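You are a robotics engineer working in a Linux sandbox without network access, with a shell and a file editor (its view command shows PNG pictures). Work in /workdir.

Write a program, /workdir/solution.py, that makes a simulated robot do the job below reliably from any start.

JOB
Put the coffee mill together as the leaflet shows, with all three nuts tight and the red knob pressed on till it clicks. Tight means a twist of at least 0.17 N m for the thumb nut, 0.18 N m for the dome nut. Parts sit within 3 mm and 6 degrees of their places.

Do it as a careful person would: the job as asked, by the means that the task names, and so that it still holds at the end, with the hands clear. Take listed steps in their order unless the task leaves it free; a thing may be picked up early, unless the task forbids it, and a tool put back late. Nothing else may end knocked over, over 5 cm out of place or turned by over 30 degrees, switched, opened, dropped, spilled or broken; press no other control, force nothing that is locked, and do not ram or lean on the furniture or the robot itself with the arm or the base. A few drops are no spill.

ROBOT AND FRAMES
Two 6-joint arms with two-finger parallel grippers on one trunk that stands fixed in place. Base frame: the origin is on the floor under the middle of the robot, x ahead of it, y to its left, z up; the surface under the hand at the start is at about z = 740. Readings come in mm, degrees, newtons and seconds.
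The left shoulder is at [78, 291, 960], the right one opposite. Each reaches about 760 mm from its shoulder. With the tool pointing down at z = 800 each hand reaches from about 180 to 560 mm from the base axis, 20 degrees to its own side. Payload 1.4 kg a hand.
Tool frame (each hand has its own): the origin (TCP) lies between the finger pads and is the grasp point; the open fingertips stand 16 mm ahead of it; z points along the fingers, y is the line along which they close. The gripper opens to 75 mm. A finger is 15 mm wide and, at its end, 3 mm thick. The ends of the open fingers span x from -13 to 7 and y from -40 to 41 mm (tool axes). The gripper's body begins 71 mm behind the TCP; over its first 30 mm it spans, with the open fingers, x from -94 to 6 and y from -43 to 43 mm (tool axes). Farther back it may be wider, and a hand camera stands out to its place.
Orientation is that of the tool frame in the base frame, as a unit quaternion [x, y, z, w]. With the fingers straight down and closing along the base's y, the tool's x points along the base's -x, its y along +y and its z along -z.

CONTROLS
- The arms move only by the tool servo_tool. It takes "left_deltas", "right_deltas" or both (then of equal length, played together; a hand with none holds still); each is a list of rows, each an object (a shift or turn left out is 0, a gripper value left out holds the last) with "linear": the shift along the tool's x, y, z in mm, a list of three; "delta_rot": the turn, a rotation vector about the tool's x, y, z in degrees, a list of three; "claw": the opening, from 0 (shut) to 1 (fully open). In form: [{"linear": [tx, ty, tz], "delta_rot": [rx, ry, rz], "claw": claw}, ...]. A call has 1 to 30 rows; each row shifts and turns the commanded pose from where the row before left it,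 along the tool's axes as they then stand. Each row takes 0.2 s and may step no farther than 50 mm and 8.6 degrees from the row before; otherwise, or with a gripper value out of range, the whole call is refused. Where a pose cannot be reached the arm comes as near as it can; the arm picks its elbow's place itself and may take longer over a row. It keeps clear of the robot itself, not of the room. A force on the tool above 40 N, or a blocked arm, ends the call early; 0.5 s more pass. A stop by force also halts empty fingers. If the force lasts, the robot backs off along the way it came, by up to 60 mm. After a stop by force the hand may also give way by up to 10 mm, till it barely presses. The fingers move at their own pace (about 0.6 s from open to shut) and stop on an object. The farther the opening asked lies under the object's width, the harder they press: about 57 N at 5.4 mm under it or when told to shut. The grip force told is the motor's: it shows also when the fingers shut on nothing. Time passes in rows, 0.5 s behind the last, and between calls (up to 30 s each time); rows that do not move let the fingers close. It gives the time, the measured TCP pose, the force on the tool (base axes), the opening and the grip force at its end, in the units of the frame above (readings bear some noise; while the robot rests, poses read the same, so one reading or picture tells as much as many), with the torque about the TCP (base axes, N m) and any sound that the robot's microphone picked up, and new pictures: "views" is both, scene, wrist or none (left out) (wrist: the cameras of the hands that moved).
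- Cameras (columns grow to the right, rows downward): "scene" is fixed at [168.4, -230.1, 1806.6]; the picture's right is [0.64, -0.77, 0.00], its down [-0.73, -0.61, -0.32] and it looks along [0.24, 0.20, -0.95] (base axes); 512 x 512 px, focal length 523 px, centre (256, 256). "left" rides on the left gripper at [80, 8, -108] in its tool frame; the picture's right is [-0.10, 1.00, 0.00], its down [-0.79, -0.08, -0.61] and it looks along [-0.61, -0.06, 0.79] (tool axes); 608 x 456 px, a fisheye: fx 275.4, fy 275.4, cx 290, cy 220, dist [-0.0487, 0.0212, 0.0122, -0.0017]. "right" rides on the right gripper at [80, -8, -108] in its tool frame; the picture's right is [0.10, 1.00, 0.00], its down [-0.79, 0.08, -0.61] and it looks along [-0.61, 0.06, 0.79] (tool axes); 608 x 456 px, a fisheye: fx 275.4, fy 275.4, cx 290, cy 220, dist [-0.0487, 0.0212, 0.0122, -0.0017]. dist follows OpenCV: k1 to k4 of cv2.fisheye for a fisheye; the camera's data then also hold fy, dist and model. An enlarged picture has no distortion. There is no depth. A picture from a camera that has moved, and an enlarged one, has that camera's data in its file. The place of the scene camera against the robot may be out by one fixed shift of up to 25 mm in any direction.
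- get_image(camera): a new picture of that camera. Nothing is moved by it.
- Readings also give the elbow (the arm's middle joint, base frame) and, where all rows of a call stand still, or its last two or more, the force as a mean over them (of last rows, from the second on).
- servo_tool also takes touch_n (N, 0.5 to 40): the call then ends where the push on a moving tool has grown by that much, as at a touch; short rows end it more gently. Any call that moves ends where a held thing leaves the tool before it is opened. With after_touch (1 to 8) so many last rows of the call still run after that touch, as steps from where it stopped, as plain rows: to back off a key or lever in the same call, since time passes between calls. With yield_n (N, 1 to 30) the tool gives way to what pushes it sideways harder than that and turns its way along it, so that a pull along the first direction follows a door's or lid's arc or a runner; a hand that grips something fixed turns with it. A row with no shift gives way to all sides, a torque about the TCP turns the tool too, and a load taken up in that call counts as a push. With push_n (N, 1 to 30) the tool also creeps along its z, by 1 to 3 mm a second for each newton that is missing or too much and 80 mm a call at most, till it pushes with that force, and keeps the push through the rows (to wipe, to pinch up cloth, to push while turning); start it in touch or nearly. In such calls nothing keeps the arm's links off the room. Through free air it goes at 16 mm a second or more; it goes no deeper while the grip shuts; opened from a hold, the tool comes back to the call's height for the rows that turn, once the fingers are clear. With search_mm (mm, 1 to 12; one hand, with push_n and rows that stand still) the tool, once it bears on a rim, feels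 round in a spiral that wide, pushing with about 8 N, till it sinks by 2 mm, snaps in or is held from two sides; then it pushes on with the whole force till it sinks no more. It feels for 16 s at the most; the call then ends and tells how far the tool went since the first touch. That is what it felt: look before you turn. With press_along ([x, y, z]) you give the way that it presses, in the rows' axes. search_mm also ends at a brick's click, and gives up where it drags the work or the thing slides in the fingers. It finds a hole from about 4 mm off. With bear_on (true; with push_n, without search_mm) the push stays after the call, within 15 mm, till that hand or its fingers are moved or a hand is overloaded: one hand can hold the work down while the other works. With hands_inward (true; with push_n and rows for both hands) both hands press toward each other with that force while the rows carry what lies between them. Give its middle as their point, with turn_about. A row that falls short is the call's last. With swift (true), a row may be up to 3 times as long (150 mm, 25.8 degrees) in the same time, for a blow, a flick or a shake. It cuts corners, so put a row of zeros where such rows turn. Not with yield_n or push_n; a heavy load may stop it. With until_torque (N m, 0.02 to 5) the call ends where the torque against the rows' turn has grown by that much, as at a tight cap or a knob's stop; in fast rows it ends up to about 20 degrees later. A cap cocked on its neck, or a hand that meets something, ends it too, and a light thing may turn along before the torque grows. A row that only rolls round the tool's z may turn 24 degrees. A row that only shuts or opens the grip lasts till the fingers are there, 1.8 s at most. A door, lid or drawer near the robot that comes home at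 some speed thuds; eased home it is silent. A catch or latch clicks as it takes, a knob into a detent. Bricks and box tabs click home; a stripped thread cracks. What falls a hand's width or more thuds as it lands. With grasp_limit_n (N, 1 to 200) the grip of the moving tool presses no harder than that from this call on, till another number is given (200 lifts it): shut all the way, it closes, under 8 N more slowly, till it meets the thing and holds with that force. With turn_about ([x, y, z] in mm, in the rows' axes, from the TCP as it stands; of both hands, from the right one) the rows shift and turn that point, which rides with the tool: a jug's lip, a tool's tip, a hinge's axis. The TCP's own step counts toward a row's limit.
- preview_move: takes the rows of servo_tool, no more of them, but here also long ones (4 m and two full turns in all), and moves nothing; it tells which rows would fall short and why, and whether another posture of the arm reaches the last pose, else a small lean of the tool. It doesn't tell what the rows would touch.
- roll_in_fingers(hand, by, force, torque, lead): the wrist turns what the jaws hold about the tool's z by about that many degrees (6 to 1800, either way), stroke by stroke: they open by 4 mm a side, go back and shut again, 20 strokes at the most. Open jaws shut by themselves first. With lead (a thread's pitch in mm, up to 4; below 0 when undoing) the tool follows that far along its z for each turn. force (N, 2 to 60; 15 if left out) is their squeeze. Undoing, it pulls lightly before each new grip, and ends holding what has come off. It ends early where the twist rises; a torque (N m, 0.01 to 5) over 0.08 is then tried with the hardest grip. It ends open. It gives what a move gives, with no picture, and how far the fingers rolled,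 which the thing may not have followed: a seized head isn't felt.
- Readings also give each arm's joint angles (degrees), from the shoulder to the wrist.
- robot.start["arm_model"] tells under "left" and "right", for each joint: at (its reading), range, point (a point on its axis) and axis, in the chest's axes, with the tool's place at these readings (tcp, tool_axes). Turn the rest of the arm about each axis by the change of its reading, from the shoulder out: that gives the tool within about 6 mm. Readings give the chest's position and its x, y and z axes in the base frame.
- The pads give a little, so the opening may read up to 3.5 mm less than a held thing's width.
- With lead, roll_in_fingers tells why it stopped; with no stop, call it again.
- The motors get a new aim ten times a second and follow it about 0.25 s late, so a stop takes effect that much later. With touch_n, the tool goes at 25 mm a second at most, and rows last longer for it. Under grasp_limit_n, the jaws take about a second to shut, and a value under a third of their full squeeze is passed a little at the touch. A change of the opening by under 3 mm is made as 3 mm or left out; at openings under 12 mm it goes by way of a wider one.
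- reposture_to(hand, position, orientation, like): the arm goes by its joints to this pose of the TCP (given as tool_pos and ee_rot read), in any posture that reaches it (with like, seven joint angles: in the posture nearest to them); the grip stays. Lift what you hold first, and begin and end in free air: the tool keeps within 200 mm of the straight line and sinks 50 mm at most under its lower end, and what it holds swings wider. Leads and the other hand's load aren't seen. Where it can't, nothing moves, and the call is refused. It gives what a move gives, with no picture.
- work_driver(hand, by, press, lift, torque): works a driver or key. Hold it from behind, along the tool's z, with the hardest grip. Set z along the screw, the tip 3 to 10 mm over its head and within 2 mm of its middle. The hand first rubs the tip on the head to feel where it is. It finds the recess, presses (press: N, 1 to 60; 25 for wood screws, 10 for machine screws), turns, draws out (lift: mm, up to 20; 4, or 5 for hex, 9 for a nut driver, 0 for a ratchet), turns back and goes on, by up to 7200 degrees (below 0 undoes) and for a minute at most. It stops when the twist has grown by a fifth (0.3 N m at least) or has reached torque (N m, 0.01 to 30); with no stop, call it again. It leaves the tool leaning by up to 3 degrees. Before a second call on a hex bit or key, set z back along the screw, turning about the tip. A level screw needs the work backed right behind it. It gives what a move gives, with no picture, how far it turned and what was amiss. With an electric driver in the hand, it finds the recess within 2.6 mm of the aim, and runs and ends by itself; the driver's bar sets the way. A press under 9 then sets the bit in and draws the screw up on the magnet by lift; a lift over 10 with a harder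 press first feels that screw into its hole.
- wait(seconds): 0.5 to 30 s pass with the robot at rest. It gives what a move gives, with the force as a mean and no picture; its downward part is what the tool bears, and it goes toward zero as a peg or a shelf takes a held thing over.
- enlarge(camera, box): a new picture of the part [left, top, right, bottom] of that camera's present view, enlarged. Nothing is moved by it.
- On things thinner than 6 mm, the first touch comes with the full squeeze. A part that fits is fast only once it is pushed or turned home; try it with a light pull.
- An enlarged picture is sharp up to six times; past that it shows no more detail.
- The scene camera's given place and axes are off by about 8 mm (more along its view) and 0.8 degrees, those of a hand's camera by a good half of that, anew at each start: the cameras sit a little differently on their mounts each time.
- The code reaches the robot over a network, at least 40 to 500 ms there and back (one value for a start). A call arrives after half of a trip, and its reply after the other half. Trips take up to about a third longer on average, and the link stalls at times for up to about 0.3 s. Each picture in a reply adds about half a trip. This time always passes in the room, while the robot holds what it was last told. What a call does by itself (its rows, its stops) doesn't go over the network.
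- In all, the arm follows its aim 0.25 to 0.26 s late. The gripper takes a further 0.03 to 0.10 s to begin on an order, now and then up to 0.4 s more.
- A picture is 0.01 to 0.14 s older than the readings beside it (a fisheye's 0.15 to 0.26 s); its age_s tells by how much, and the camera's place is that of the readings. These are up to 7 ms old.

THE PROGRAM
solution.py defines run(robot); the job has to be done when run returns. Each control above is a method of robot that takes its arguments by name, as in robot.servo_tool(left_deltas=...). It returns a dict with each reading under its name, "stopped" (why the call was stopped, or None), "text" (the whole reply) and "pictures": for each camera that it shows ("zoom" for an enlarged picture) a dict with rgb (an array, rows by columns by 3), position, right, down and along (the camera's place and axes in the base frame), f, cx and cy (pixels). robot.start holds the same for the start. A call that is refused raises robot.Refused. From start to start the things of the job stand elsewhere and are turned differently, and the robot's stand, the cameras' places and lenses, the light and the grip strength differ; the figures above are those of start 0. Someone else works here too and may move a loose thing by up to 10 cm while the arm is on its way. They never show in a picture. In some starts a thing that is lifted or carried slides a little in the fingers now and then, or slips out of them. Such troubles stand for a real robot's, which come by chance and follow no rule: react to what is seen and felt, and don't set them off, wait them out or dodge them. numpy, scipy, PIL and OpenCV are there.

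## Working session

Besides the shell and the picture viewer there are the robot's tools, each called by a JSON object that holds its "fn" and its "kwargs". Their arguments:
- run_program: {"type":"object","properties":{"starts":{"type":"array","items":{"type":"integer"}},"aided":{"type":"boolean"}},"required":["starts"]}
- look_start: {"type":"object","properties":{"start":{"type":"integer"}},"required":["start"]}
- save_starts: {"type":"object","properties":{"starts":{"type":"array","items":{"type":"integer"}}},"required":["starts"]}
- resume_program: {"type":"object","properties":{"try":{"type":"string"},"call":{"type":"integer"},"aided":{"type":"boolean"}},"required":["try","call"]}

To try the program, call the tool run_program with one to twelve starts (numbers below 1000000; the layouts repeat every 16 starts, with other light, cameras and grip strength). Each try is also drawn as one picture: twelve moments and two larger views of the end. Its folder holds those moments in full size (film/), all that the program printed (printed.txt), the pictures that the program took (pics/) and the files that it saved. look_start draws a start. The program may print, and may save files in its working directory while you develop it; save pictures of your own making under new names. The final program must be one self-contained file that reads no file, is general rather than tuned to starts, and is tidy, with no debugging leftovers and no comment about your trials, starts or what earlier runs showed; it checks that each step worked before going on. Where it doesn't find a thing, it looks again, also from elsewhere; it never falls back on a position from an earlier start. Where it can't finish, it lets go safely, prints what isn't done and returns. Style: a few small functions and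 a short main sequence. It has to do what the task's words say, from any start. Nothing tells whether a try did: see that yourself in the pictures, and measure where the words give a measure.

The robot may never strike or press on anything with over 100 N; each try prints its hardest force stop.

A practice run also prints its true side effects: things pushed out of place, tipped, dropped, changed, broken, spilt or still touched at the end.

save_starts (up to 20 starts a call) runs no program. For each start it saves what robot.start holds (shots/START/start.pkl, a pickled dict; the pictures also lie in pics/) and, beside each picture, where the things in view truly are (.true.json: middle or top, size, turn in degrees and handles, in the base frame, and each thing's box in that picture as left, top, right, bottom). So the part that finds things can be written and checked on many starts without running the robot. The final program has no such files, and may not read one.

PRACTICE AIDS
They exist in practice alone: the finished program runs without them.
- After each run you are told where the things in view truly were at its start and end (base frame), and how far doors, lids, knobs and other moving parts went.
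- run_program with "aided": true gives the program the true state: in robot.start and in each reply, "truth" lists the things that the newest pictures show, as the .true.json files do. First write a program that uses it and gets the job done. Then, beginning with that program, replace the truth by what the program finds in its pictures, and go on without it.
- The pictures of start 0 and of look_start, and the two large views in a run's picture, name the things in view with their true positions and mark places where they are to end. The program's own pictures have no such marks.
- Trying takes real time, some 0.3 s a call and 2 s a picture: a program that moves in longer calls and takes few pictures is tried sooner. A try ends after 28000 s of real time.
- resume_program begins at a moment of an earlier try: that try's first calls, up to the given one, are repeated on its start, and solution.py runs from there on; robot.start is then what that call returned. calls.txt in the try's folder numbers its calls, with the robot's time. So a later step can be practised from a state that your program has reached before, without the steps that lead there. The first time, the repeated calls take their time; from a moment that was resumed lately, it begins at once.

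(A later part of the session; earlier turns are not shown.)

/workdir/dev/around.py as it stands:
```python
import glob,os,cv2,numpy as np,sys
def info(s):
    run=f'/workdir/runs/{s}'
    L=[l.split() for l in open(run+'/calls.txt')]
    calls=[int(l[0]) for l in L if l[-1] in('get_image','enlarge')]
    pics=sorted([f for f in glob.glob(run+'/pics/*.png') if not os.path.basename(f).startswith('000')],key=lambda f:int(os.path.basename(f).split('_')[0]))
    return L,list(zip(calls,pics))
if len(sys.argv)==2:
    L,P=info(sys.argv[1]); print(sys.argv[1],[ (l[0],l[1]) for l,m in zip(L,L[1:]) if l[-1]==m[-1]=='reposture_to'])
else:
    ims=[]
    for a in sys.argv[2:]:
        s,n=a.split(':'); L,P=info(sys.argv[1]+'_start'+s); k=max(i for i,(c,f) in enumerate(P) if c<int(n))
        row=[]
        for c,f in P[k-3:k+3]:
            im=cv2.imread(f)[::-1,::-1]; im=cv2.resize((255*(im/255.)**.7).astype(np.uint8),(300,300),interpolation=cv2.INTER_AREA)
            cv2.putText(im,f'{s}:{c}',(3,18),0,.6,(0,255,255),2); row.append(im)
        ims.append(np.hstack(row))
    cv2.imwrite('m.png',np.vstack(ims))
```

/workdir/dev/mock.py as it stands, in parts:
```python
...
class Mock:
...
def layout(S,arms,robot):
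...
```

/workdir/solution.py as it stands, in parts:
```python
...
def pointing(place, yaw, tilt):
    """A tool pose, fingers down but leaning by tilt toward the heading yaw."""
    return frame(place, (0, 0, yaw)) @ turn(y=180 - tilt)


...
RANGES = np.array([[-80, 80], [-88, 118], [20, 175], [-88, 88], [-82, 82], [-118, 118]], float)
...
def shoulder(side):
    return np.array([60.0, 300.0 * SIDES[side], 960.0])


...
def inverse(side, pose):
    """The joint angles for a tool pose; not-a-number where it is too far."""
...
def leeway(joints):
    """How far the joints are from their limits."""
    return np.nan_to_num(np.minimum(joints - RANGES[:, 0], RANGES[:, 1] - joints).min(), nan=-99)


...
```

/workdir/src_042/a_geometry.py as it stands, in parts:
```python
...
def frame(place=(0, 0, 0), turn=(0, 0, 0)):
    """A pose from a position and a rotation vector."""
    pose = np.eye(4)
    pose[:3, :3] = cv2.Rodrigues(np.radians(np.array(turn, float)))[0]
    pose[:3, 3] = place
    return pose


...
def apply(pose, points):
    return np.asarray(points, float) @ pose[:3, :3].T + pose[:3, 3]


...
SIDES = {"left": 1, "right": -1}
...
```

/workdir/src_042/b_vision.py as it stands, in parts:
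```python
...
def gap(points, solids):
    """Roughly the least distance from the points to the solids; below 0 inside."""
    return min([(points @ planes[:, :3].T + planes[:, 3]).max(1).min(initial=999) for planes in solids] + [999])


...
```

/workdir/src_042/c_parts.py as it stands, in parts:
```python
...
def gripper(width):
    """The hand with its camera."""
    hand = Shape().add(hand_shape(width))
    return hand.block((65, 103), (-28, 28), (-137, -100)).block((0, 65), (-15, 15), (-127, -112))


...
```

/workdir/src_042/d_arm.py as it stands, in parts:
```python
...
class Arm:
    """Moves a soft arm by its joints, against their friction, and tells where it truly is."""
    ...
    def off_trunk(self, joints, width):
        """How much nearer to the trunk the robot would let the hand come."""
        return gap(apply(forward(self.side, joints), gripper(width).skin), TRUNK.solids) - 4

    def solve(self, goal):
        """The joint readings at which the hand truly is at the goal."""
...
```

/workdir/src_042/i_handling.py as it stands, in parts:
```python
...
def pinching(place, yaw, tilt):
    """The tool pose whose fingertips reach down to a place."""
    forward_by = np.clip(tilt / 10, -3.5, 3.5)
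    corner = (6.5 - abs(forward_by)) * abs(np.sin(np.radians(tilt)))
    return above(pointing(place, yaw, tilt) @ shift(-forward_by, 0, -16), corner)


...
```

```bash
cd /workdir/dev && for s in 80 88 91; do python around.py 042_start$s; done; sed -n 880,912p ../runs/042_start91/calls.txt | tr '\n' ';'; echo; sed -n 860,965p ../runs/042_start80/calls.txt | tr '\n' ';'; echo;  sed -n 600,753p ../runs/042_start88/calls.txt | tr '\n' ';'; python - <<'E'
import sys; sys.path.insert(0,'/workdir')
from solution import *
print(shoulder('right'), RANGES)
for side in ['right']:
  for z in (850,880,915,930,945,960,975,990,1010):
    print(z,[round(float(leeway(inverse(side,pointing(np.array([78+r*0.6,-291+r*0.8,z]),53,0)))),1) for r in range(220,460,20)])
E
```

```text
042_start80 [('837', '1803.8'), ('925', '1967.5'), ('934', '1990.8'), ('939', '1997.6'), ('944', '2004.2'), ('949', '2010.8'), ('954', '2017.8'), ('959', '2024.1')]
042_start88 [('616', '1280.4'), ('671', '1374.6'), ('719', '1455.7')]
042_start91 [('903', '2096.5'), ('906', '2100.3'), ('909', '2104.0'), ('912', '2107.7'), ('915', '2111.4'), ('918', '2115.1'), ('921', '2118.7')]
880 2063.0 s servo_tool;881 2064.1 s reposture_to;882 2064.5 s enlarge;883 2066.7 s servo_tool;884 2069.1 s servo_tool;885 2069.5 s enlarge;886 2071.3 s servo_tool;887 2072.8 s servo_tool;888 2074.4 s servo_tool;889 2075.9 s servo_tool;890 2077.4 s servo_tool;891 2078.9 s servo_tool;892 2080.4 s servo_tool;893 2081.9 s servo_tool;894 2083.2 s servo_tool;895 2085.2 s servo_tool;896 2085.6 s enlarge;897 2087.9 s reposture_to;898 2089.0 s servo_tool;899 2090.2 s reposture_to;900 2092.5 s servo_tool;901 2094.0 s reposture_to;902 2095.4 s servo_tool;903 2096.5 s reposture_to;904 2097.9 s reposture_to;905 2099.2 s servo_tool;906 2100.3 s reposture_to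;907 2101.8 s reposture_to;908 2102.9 s servo_tool;909 2104.0 s reposture_to;910 2105.4 s reposture_to;911 2106.6 s servo_tool;912 2107.7 s reposture_to;
860 1851.0 s servo_tool;861 1851.2 s enlarge;862 1855.1 s servo_tool;863 1855.3 s enlarge;864 1861.4 s servo_tool;865 1866.2 s servo_tool;866 1867.1 s reposture_to;867 1867.3 s enlarge;868 1869.2 s servo_tool;869 1871.3 s servo_tool;870 1871.5 s enlarge;871 1873.1 s servo_tool;872 1874.4 s servo_tool;873 1875.7 s servo_tool;874 1877.0 s servo_tool;875 1878.3 s servo_tool;876 1879.6 s servo_tool;877 1880.9 s servo_tool;878 1882.3 s servo_tool;879 1883.3 s servo_tool;880 1885.3 s servo_tool;881 1885.5 s enlarge;882 1892.8 s servo_tool;883 1894.5 s servo_tool;884 1894.7 s enlarge;885 1896.9 s servo_tool;886 1898.2 s servo_tool;887 1899.3 s servo_tool;888 1906.4 s servo_tool;889 1908.3 s servo_tool;890 1909.2 s reposture_to;891 1909.4 s enlarge;892 1911.5 s servo_tool;893 1912.8 s servo_tool;894 1914.1 s servo_tool;895 1916.8 s servo_tool;896 1918.1 s servo_tool;897 1919.4 s servo_tool;898 1920.5 s servo_tool;899 1920.7 s enlarge;900 1923.1 s servo_tool;901 1924.6 s servo_tool;902 1925.9 s servo_tool;903 1927.2 s servo_tool;904 1927.4 s enlarge;905 1929.7 s servo_tool;906 1936.5 s servo_tool;907 1938.6 s servo_tool;908 1945.3 s servo_tool;909 1947.4 s servo_tool;910 1948.9 s servo_tool;911 1950.4 s servo_tool;912 1951.9 s servo_tool;913 1953.2 s servo_tool;914 1954.5 s servo_tool;915 1955.8 s servo_tool;916 1957.1 s servo_tool;917 1958.4 s servo_tool;918 1959.8 s servo_tool;919 1961.1 s servo_tool;920 1962.4 s servo_tool;921 1962.6 s enlarge;922 1964.4 s servo_tool;923 1965.7 s servo_tool;924 1966.6 s servo_tool;925 1967.5 s reposture_to;926 1968.4 s reposture_to;927 1969.5 s servo_tool;928 1972.5 s servo_tool;929 1973.4 s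 reposture_to;930 1975.7 s servo_tool;931 1982.8 s servo_tool;932 1984.7 s servo_tool;933 1989.8 s servo_tool;934 1990.8 s reposture_to;935 1991.7 s reposture_to;936 1992.7 s servo_tool;937 1993.7 s reposture_to;938 1996.7 s servo_tool;939 1997.6 s reposture_to;940 1998.5 s reposture_to;941 1999.6 s servo_tool;942 2000.5 s reposture_to;943 2003.3 s servo_tool;944 2004.2 s reposture_to;945 2005.1 s reposture_to;946 2006.2 s servo_tool;947 2007.1 s reposture_to;948 2009.9 s servo_tool;949 2010.8 s reposture_to;950 2011.7 s reposture_to;951 2012.5 s servo_tool;952 2013.5 s reposture_to;953 2016.9 s servo_tool;954 2017.8 s reposture_to;955 2018.7 s reposture_to;956 2019.6 s servo_tool;957 2020.5 s reposture_to;958 2023.2 s servo_tool;959 2024.1 s reposture_to;960 2025.0 s reposture_to;961 2025.9 s servo_tool;962 2026.8 s reposture_to;963 2029.6 s servo_tool;964 2030.5 s reposture_to;965 2034.4 s servo_tool;
600 1255.1 s servo_tool;601 1257.2 s servo_tool;602 1259.4 s servo_tool;603 1260.3 s servo_tool;604 1262.3 s servo_tool;605 1263.2 s reposture_to;606 1263.3 s enlarge;607 1266.3 s servo_tool;608 1267.3 s servo_tool;609 1269.4 s servo_tool;610 1271.6 s servo_tool;611 1272.7 s servo_tool;612 1275.0 s servo_tool;613 1277.2 s servo_tool;614 1278.3 s servo_tool;615 1279.5 s servo_tool;616 1280.4 s reposture_to;617 1281.3 s reposture_to;618 1282.3 s servo_tool;619 1284.8 s servo_tool;620 1285.6 s reposture_to;621 1286.7 s servo_tool;622 1293.9 s servo_tool;623 1294.0 s enlarge;624 1297.4 s servo_tool;625 1297.6 s enlarge;626 1299.3 s servo_tool;627 1306.2 s servo_tool;628 1307.3 s servo_tool;629 1308.1 s reposture_to;630 1308.3 s enlarge;631 1310.3 s servo_tool;632 1312.3 s servo_tool;633 1312.5 s enlarge;634 1314.5 s servo_tool;635 1315.8 s servo_tool;636 1317.1 s servo_tool;637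 1318.4 s servo_tool;638 1319.7 s servo_tool;639 1320.9 s servo_tool;640 1322.2 s servo_tool;641 1323.5 s servo_tool;642 1324.7 s servo_tool;643 1324.9 s enlarge;644 1326.2 s reposture_to;645 1327.2 s servo_tool;646 1329.2 s servo_tool;647 1330.0 s reposture_to;648 1331.1 s servo_tool;649 1338.3 s servo_tool;650 1341.1 s servo_tool;651 1341.3 s enlarge;652 1344.7 s servo_tool;653 1344.9 s enlarge;654 1346.9 s servo_tool;655 1353.9 s servo_tool;656 1356.7 s servo_tool;657 1357.6 s reposture_to;658 1357.7 s enlarge;659 1359.7 s servo_tool;660 1361.0 s servo_tool;661 1362.2 s servo_tool;662 1364.3 s servo_tool;663 1364.4 s enlarge;664 1366.4 s servo_tool;665 1367.7 s servo_tool;666 1368.9 s servo_tool;667 1370.2 s servo_tool;668 1371.5 s servo_tool;669 1372.8 s servo_tool;670 1373.7 s servo_tool;671 1374.6 s reposture_to;672 1375.5 s reposture_to;673 1376.3 s servo_tool;674 1378.6 s servo_tool;675 1379.4 s reposture_to;676 1380.5 s servo_tool;677 1387.6 s servo_tool;678 1387.7 s enlarge;679 1391.2 s servo_tool;680 1391.3 s enlarge;681 1393.2 s servo_tool;682 1399.2 s servo_tool;683 1400.1 s reposture_to;684 1400.3 s enlarge;685 1402.2 s servo_tool;686 1403.8 s servo_tool;687 1405.0 s servo_tool;688 1406.3 s servo_tool;689 1407.6 s servo_tool;690 1409.7 s servo_tool;691 1409.8 s enlarge;692 1411.8 s servo_tool;693 1413.1 s servo_tool;694 1414.3 s servo_tool;695 1415.6 s servo_tool;696 1416.8 s servo_tool;697 1418.1 s servo_tool;698 1419.4 s servo_tool;699 1420.7 s servo_tool;700 1421.9 s servo_tool;701 1422.0 s enlarge;702 1423.4 s reposture_to;703 1424.2 s servo_tool;704 1426.1 s servo_tool;705 1426.9 s reposture_to;706 1427.8 s servo_tool;707 1435.0 s servo_tool;708 1437.8 s servo_tool;709 1438.0 s enlarge;710 1441.4 s servo_tool;711 1441.6 s enlarge;712 1443.5 s servo_tool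;713 1449.0 s servo_tool;714 1449.9 s reposture_to;715 1450.0 s enlarge;716 1452.1 s servo_tool;717 1453.4 s servo_tool;718 1454.9 s servo_tool;719 1455.7 s reposture_to;720 1456.6 s reposture_to;721 1457.6 s servo_tool;722 1459.5 s servo_tool;723 1460.4 s reposture_to;724 1461.2 s servo_tool;725 1468.5 s servo_tool;726 1471.0 s servo_tool;727 1471.1 s enlarge;728 1474.5 s servo_tool;729 1474.6 s enlarge;730 1476.6 s servo_tool;731 1482.8 s servo_tool;732 1483.7 s reposture_to;733 1483.8 s enlarge;734 1486.1 s servo_tool;735 1488.1 s servo_tool;736 1488.3 s enlarge;737 1490.5 s servo_tool;738 1491.8 s servo_tool;739 1493.1 s servo_tool;740 1494.5 s servo_tool;741 1495.8 s servo_tool;742 1497.0 s servo_tool;743 1498.3 s servo_tool;744 1499.5 s servo_tool;745 1500.8 s servo_tool;746 1501.0 s enlarge;747 1502.3 s reposture_to;748 1503.3 s servo_tool;749 1505.2 s servo_tool;750 1506.0 s reposture_to;751 1506.9 s servo_tool;752 1514.0 s servo_tool;753 1515.4 s servo_tool;[  60. -300.  960.] [[ -80.   80.]
 [ -88.  118.]
 [  20.  175.]
 [ -88.   88.]
 [ -82.   82.]
 [-118.  118.]]
850 [28.7, 28.6, 28.5, 28.4, 28.3, 28.2, 28.2, 28.1, 26.6, 22.8, 18.1, 11.7]
880 [28.7, 28.6, 28.5, 28.4, 28.3, 28.2, 26.6, 23.9, 20.7, 16.8, 11.7, 3.8]
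915 [27.4, 26.9, 26.1, 24.9, 23.4, 21.6, 19.3, 16.6, 13.3, 9.0, 2.8, -99.0]
930 [23.9, 23.5, 22.7, 21.6, 20.2, 18.4, 16.1, 13.3, 9.9, 5.3, -2.0, -99.0]
945 [20.5, 20.1, 19.4, 18.3, 16.9, 15.1, 12.8, 9.9, 6.3, 1.2, -8.9, -99.0]
960 [17.1, 16.7, 16.0, 15.0, 13.6, 11.7, 9.4, 6.4, 2.4, -3.5, -99.0, -99.0]
975 [13.7, 13.3, 12.7, 11.6, 10.1, 8.2, 5.8, 2.6, -1.9, -9.5, -99.0, -99.0]
990 [10.3, 9.9, 9.2, 8.2, 6.7, 4.7, 2.1, -1.5, -6.7, -99.0, -99.0, -99.0]
1010 [5.7, 5.3, 4.6, 3.5, 1.8, -0.3, -3.3, -7.6, -15.5, -99.0, -99.0, -99.0]
```

```bash
cd /workdir/dev && nproc && python around.py 042 91:897 80:905 80:922 88:616 && grep -n "dome nut\|clear" ../src/j_fitting.py ../src/c_parts.py | head -20; grep -n "^TRUNK" -A3 ../src/*.py; head -20 ../src/a_geometry.py; cat > t_sp.py <<'E'
from mock import *
robot=Mock(8); arms=[Arm(robot,s) for s in SIDES]; b=layout(8,arms,robot)
for arm in arms:
  for z in (870,890,905,945,965,980):
    yaw=-SIDES[arm.side]*50
    print(arm.side,z,[round(float(leeway(arm.solve(pointing(apply(frame(shoulder(arm.side),(0,0,yaw)),(r,0,z-960)),yaw,0)))),1) for r in range(300,460,15)])
arm=arms[0]
for yaw in range(-200,60,15):
    h=pinching((197,-108,847),yaw,0); q=arm.solve(h); skin=gripper(34).skin
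    print(yaw,q.round(0),round(leeway(q),1),round(b.trunk.gap(apply(h,skin)),1),round(arm.off_trunk(q,34),1) if leeway(q)>-90 else None)
E
python t_sp.py
```

```text
2
../src/c_parts.py:89:TRUNK = Shape().block((-100, 163), (-500, 500), (815, 860)).add(POST, shift(60, 300)).add(POST, shift(60, -300))
../src/c_parts.py-90-SHAPES = {
../src/c_parts.py-91-    "case": case_shape(), "drawer": drawer_shape(), "spindle": spindle_shape(), "ring burr": ring_shape(),
../src/c_parts.py-92-    "hopper": hopper_shape(), "crank": crank_shape(),
"""Puts the coffee mill together in the order of its leaflet.

Parts are found by fitting their outlines to the hand cameras' pictures. Sightings of the case
calibrate the arms, and every step is looked at before the next one begins. Units: mm, degrees, N.
"""
from contextlib import suppress
from functools import cache
from itertools import compress, islice, product

import cv2
import numpy as np
from scipy.spatial import ConvexHull
from scipy.spatial.transform import Rotation

MAT = 740.0
inv, norm = np.linalg.inv, np.linalg.norm


class Failed(Exception):
    """A step did not work."""
left 870 [30.2, 30.2, 30.2, 29.8, 28.0, 26.0, 23.7, 21.1, 18.1, 14.5, 9.7]
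left 890 [29.8, 28.7, 27.3, 25.8, 24.0, 22.0, 19.7, 17.0, 13.9, 10.0, 4.5]
left 905 [26.6, 25.5, 24.2, 22.6, 20.9, 18.9, 16.5, 13.8, 10.5, 6.2, -0.3]
left 945 [17.8, 16.8, 15.5, 14.0, 12.2, 10.0, 7.5, 4.3, 0.0, -7.1, -99.0]
left 965 [13.4, 12.3, 11.0, 9.4, 7.5, 5.2, 2.4, -1.3, -6.9, -99.0, -99.0]
left 980 [10.0, 8.9, 7.5, 5.9, 3.9, 1.4, -1.8, -6.2, -99.0, -99.0, -99.0]
right 870 [30.2, 30.2, 30.2, 29.8, 28.0, 26.0, 23.7, 21.1, 18.1, 14.5, 9.7]
right 890 [29.8, 28.7, 27.3, 25.8, 24.0, 22.0, 19.7, 17.0, 13.9, 10.0, 4.5]
right 905 [26.6, 25.5, 24.2, 22.6, 20.9, 18.9, 16.5, 13.8, 10.5, 6.2, -0.3]
right 945 [17.8, 16.8, 15.5, 14.0, 12.2, 10.0, 7.5, 4.3, 0.0, -7.1, -99.0]
right 965 [13.4, 12.3, 11.0, 9.4, 7.5, 5.2, 2.4, -1.3, -6.9, -99.0, -99.0]
right 980 [10.0, 8.9, 7.5, 5.9, 3.9, 1.4, -1.8, -6.2, -99.0, -99.0, -99.0]
-200 [ -76.   33.   88.   59.   -1. -124.] -5.9 6.2 6.4
-185 [ -77.   35.   84.   60.   -1. -108.] 3.2 9.2 6.6
-170 [-77.  38.  80.  62.  -1. -93.] 2.9 7.4 6.2
-155 [-77.  40.  76.  63.  -1. -78.] 3.0 6.2 6.3
-140 [-77.  43.  71.  65.  -1. -63.] 3.5 6.2 4.7
-125 [-76.  45.  67.  67.  -1. -49.] 4.3 6.2 4.7
-110 [-75.  47.  63.  69.  -1. -35.] 5.4 6.2 4.6
-95 [-73.  49.  60.  70.  -1. -22.] 6.6 7.2 4.7
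-80 [-72.  50.  59.  71.  -1.  -8.] 7.9 8.3 5.0
-65 [-71.  50.  59.  71.  -1.   6.] 9.3 8.7 5.2
-50 [-69.  49.  60.  70.  -1.  19.] 10.7 10.0 6.9
-35 [-68.  48.  63.  69.  -1.  33.] 11.9 13.8 9.2
-20 [-67.  46.  66.  67.  -1.  47.] 13.0 18.3 13.9
-5 [-66.  43.  71.  66.  -1.  61.] 13.9 25.1 20.1
10 [-66.  41.  75.  64.  -1.  76.] 14.4 22.7 17.7
25 [-65.  38.  80.  62.  -1.  90.] 14.6 17.1 12.0
40 [-66.  36.  84.  60.  -1. 106.] 12.4 12.3 7.9
55 [-66.  33.  88.  59.  -1. 121.] -3.2 9.9 6.1
Traceback (most recent call last):
  File "/workdir/dev/around.py", line 19, in <module>
    cv2.imwrite('m.png',np.vstack(ims))
                        ~~~~~~~~~^^^^^
    return _nx.concatenate(arrs, 0, dtype=dtype, casting=casting)
           ~~~~~~~~~~~~~~~^^^^^^^^^^^^^^^^^^^^^^^^^^^^^^^^^^^^^^^
ValueError: all the input array dimensions except for the concatenation axis must match exactly, but along dimension 1, the array at index 0 has size 1200 and the array at index 1 has size 1500
```

View /workdir/dev/m.png

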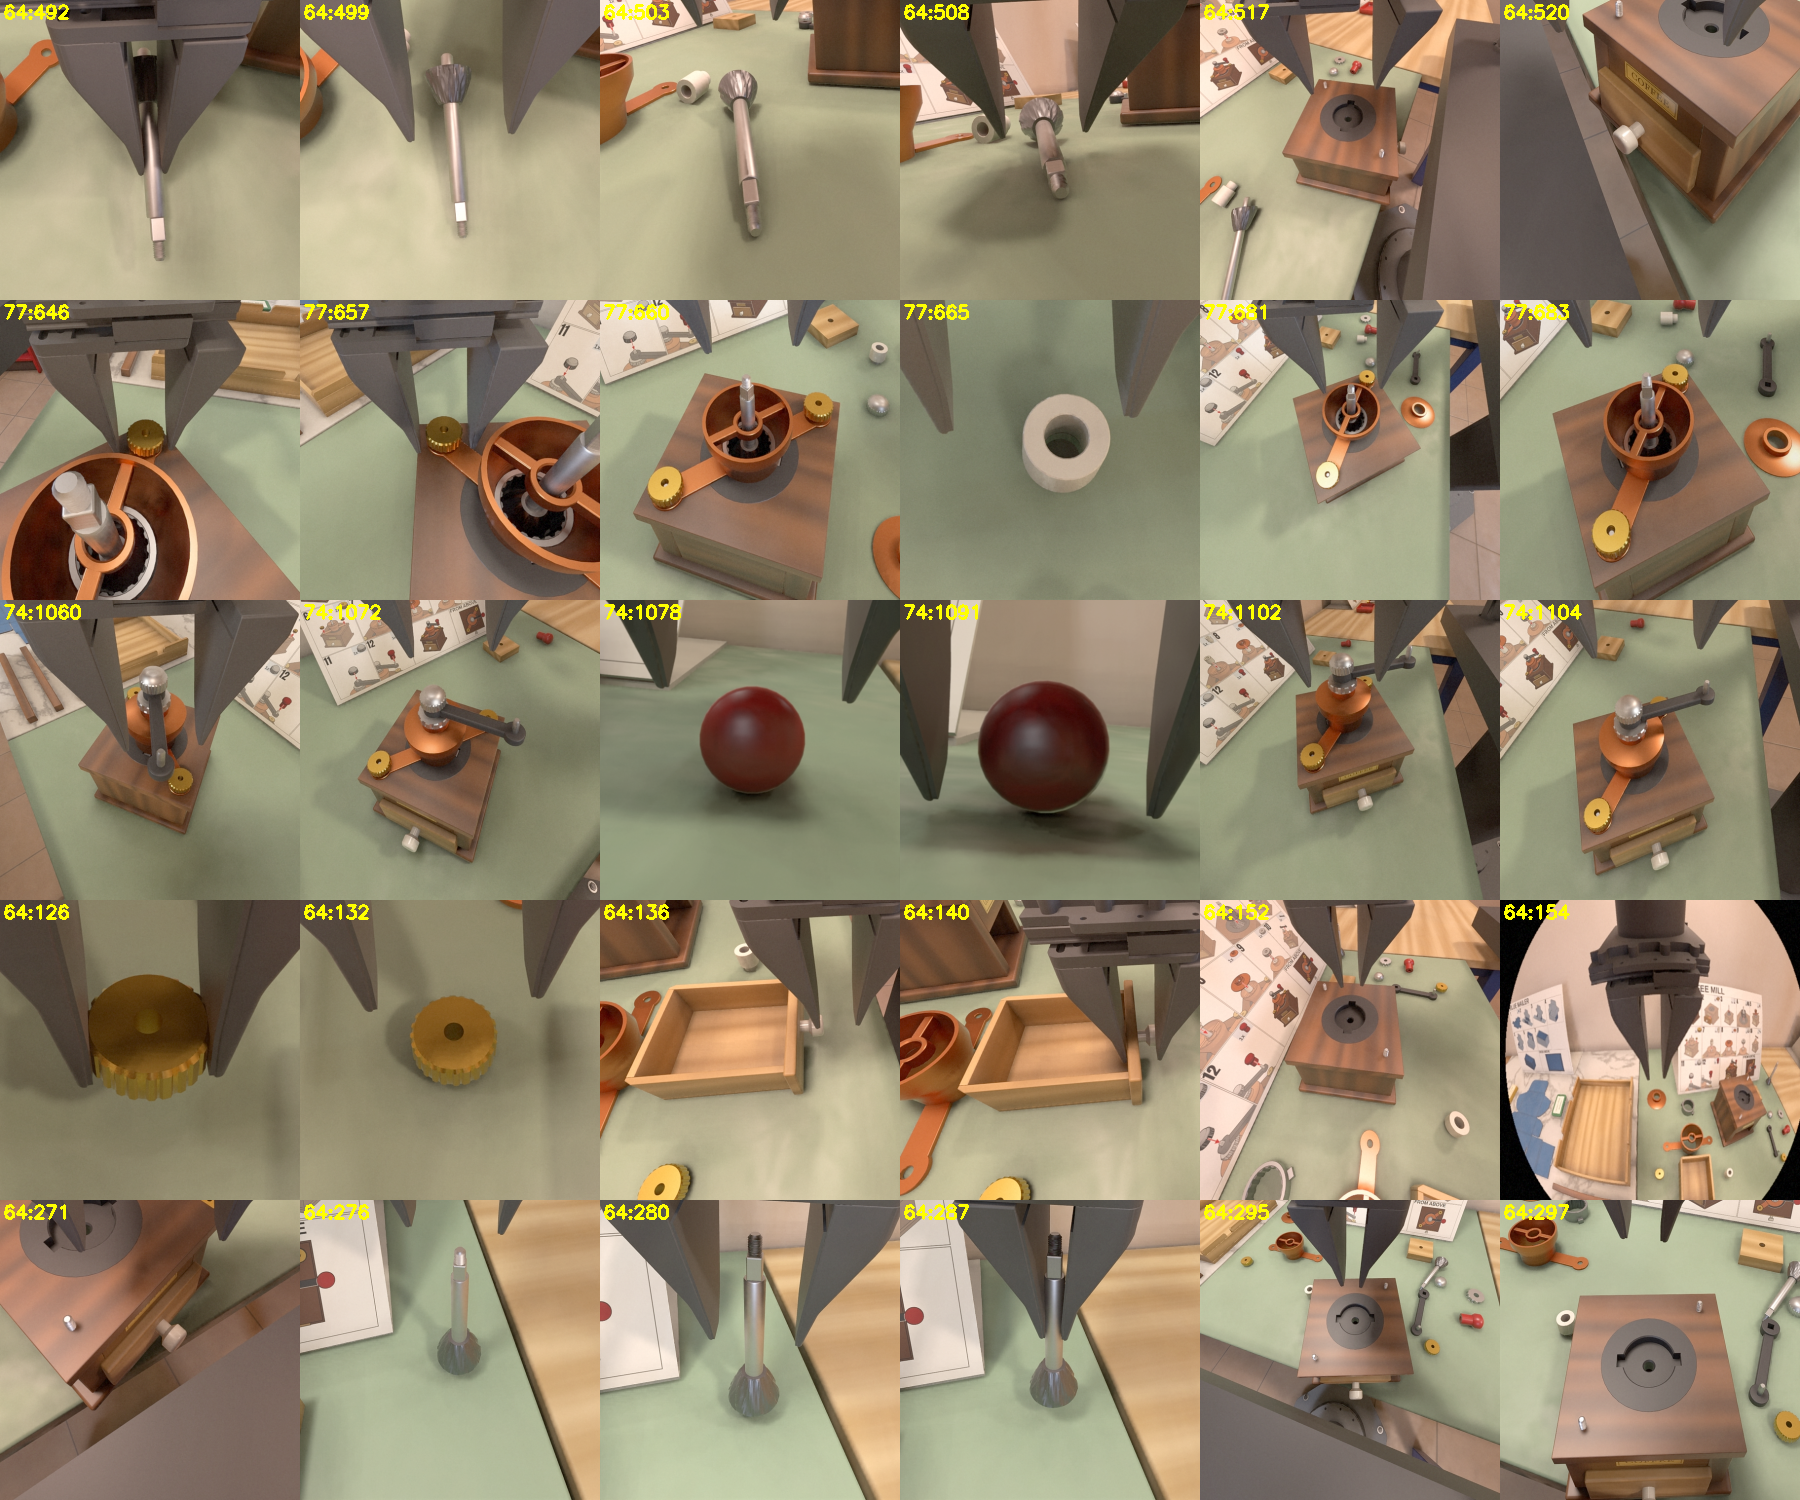

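```bash
cd /workdir/dev && sed -i 's/ims.append(np.hstack(row))/ims.append(np.hstack((row+[np.zeros_like(row[0])]*6)[:6]))/' around.py && python around.py 042 91:897 80:837 80:905 88:616; sed -n 1,75p ../src/j_fitting.py; sed -n 186,215p ../src/i_handling.py; grep -n "trunk" ../src/*.py | cut -c1-170; cat ../src/e_calibration.py | tail -32
```

```text
# ---------------------------------------------------------------- fitting the parts

# kind: what it is fitted to, its seat's height on that, the heights over the seat at which it meets something,
# how much its turn matters
SEATS = {
    "drawer": ("case", 13.8, [105.6], 0.8), "spindle": ("case", 79, [11], 0), "ring burr": ("case", 90, [10], 0.4),
    "hopper": ("case", 100, [60, 12], 1), "thumb nut": ("case", 102.5, [9.5], 0),
    "bush": ("spindle", 54.5, [58.5, 8.5], 0), "lid": ("spindle", 68, [14], 0), "collar": ("spindle", 82, [31], 0),
    "crank": ("spindle", 93, [20], 0.25), "dome nut": ("spindle", 104.6, [8.4], 0), "knob": ("crank", 8.2, [17.4], 0),
}
# where a part is aimed, one try after the other: along and across the way it slid off at the first
PECKS = ((0, 0), (-1.5, 0), (-1, 1.2), (-1, -1.2), (1.2, 0), (-2.7, 0), (0, 2.2), (0, -2.2))
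DRAWER_LEFT_OUT, HUB, SPINDLE_FOOT = 42, (0, 0, 5.3), (0, 0, -83)  # the last two as seen from the crank


def drooping(pose, clamped=False):
    """The ways a crank can hang on its square or, once it is clamped, lean with the spindle."""
    pivot, most = (SPINDLE_FOOT, 1.4) if clamped else (HUB, 6)
    return [pose @ about(pivot, (0, droop, 0)) for droop in (0, most / 2, most)]


def sagging(pose, out):
    """The ways the drawer can hang when it is so far out."""
    return [pose @ about((0, out - 8, 0), (sag, 0, 0)) for sag in (range(0, 14, 2) if out > 40 else [0])]


def see_crank(bench, view, span=12):
    """Measures how the crank points and hangs, and by its hub where the spindle is; tells whether it was seen."""
    crank, spindle, clamped = bench.named("crank")[0], bench.named("spindle")[0], bool(bench.fitted("dome nut"))
    shape, others = Shape().add(crank.shape), bench.solids([crank, *bench.fitted("knob")])
    for knob in bench.fitted("knob"):
        shape.add(knob.shape, knob.seat.local)
    holds = hinged(shape, HUB, within(0.8, (1, 2, 8)))
    if clamped:
        holds = hinged(shape, SPINDLE_FOOT, within(0.3, (0.6, 0.6, 8)))

    def poses(turns):
        hubs = (bench.case.pose @ frame((0, 0, 172), (0, 0, heading(crank.local[:3, 0]) + by)) for by in turns)
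        return [pose for hub in hubs for pose in drooping(hub, clamped)]

    fits = [fit([view], shape, pose, holds, 1.5, others) for pose in poses([0])]
    if best(fits)[1] < 0.8 and not any(arm.busy for arm in bench.arms):
        guesses = likeliest(view, shape, poses(np.arange(-span, span, 1.5)), 4, others, 2)
        fits += [fit([view], shape, pose, holds, 1.5, others) for pose in guesses]
    pose, found = best(fits)
    log("base", Thing("crank", crank.pose, shape), view, pose, found, others, untwist(inv(poses([0])[0]) @ pose), heading((inv(bench.case.pose) @ pose)[:3, 0]))
    if found > 0.4:
        crank.put(pose, bench.case)
        spindle.local = shift(*apply(crank.local, HUB)[:2], 79)
    return found > 0.4


def see_spindle(bench, view):
    """Measures how the spindle leans."""
    if bench.fitted("crank"):
        return see_crank(bench, view)
    spindle = bench.named("spindle")[0]
    others, holds = bench.solids([spindle]), hinged(spindle.shape, (0, 0, 10), within(0.3, (0.6, 0.6, 8)))
    pose, found, _ = fit([view], spindle.shape, spindle.pose, holds, 1.0, others)
    if found < 0.7:
        plumb = bench.case.pose @ frame((0, 0, 79), (0, 0, heading(spindle.local[:3, 0])))
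        leans = (plumb @ about((0, 0, 10), (x, y, 0)) for x, y in product((-1, 0, 1), repeat=2))
        fits = [fit([view], spindle.shape, guess, holds, 1.0, others) for guess in leans]
        pose, found = best([(pose, found + 0.05), *fits])
    log("base", spindle, view, pose, found, others)
    if found > 0.55:
        spindle.put(pose, bench.case)


class Seat:
    """The place on the mill where a part belongs."""

    def __init__(self, bench, part, place):
        base, height, self.entries, self.keyed = SEATS[part.kind]
        self.bench, self.part, self.base = bench, part, bench.named(base)[0]
    wanted = 0 if lean(pose) < 135 else 90
    pairs = rated(bench, part, pose, grips(bench, part, pose, TIPPING_TILTS))
    for place, short, (ease, grip) in product(islice(free_places(bench, part, pose[:3, 3]), 3), (0, 9, 18), pairs[:8]):
        tipped = (frame(turn=(pose @ grip.pose)[:3, 1] * way * (lean(pose) - wanted - short)) @ pose for way in (1, -1))
        for stance in (stance for stance in tipped if abs(lean(stance) - wanted) < 20):
            if plan := choose(bench, part, [(ease, grip)], placings(bench, part, stance, place), hover(part), 0.1):
                return plan


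def see_mill(bench, view, but=None):
    """Takes the mill to be where this picture shows it."""
    parts = [part for part in bench.fitted("spindle", "hopper") if part is not but][-1:]
    mill, others = Shape().add(CASE), bench.solids([bench.case, *parts])
    for part in parts:
        mill.add(part.shape, part.local)
    pose, found = refit(view, mill, bench.case.pose, within(4, (0.7, 0.7, 3)), 10, others)
    if found < 0.6:
        pose, found = best([(pose, found), see_case(view, bench.case.pose, others, mill)])
    log("refit", Thing("mill", bench.case.pose, mill), view, pose, found, others)
    if found < 0.45:
        raise Lost(bench.case, "is not where it was")
    bench.case.put(pose)


def see_held(bench, view, part):
    """Measures how a part sits in the fingers, where it may have slid or turned; tells whether it was seen."""
    arm, others = part.carrier, bench.solids([part])
    if arm.width < 3:
        raise Lost(part, "has left the fingers")
    pose, found = refit(view, part.shape, part.pose, within(2, (1.5, 1.5, 3)), 8, others)
../src/d_arm.py:67:    def off_trunk(self, joints, width):
../src/d_arm.py:68:        """How much nearer to the trunk the robot would let the hand come."""
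../src/f_world.py:92:        self.arms, self.case, self.trunk = arms, Thing("case", case), Thing("trunk", np.eye(4), TRUNK)
../src/f_world.py:93:        self.things, self.bounds, self.reserved = [self.case, self.trunk], None, np.zeros(GRID.shape[:2], bool)
../src/f_world.py:129:        room = np.array([min(self.room(points, load), points[:, 2].min() - MAT, arm.off_trunk(joints, round(arm.width)))
../src/f_world.py:180:                room = min(self.room(apply(pose, gripper(OPEN).skin)), arm.off_trunk(arm.solve(pose), OPEN) + 10)
../src/h_finding.py:79:    """Notes the mat's bounds, the leaflet, the trunk's edge and that things may lie beside the mat."""
../src/h_finding.py:85:    bench.trunk.put(best(fits)[0])
../src/h_finding.py:86:    log("surroundings", bench.bounds.ravel(), bench.things[-2].pose[:2, 3], bench.trunk.pose[0, 3])
../src/i_handling.py:80:                   + [self.arm.off_trunk(joints, self.opening) for joints in postures]) - 2
../src/i_handling.py:132:    taken = footprint([thing.skin() for thing in bench.things if thing not in (part, bench.trunk)]) | bench.reserved
../src/i_handling.py:133:    room = depth_of(~taken & bench.inside(0) & (GRID[..., 0] > bench.trunk.pose[0, 3] + 170)) - LOOKS[part.kind][0]
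../src/l_case.py:64:        if bench.trunk.pose[0, 3] + 265 < case[0, 3] < 600 and later < 9:
../src/l_case.py:66:    things = [thing for thing in bench.things if thing.carrier is None and thing not in (bench.case, bench.trunk)]
        own = np.arange(30) + 30 * self.arms.index(view.arm)
        guesses = [view.camera @ inv(view.arm.camera(view.joints, view.flank, state[own])) @ on_mat(*state[60:])
                   for state in np.random.default_rng(0).multivariate_normal(self.state, 2 * self.spread, 60)]
        pose = seek(view, CASE, guesses, 40, FREE, tries=6, slack=2.5)[0]
        pose, found, information = fit([view], CASE, pose, FREE, 2)
        log("sighting", view.arm.side, found, untwist(inv(self.pose) @ pose))
        return [(view, self.learn(view, pose, information))] if found > 0.6 else []

    def learn(self, view, case, information):
        """Takes in a sighting of the case; gives where it is seen by the corrected camera."""
        middle, seen = frame(CASE.middle()), inv(view.camera) @ case
        used = np.r_[np.arange(30) + 30 * self.arms.index(view.arm), 60, 61, 62]

        def miss(x):
            camera = view.arm.camera(view.joints, view.flank, x[:30]) @ twist(x[33:])
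            return untwist(inv(camera @ seen @ middle) @ on_mat(*x[30:33]) @ middle)

        state = self.state
        for _ in range(2):
            x = np.r_[state[used], np.zeros(6)]
            rates, rows = slopes(miss, x), np.zeros((6, 63))
            rows[:, used] = rates[:, :33]
            noise = inv(information) + rates[:, 33:] @ inv(within(0.5, 0.17)) @ rates[:, 33:].T
            surprise = miss(x) + rows @ (self.state - state)
            expected = rows @ self.spread @ rows.T + noise
            expected += noise * max(0, surprise @ inv(expected) @ surprise / 15 - 1)
            gain = self.spread @ rows.T @ inv(expected)
            state = self.state - gain @ surprise
        self.state, self.spread = state, self.spread - gain @ rows @ self.spread
        self.publish()
        self.correct(view)
        return view.camera @ seen
```

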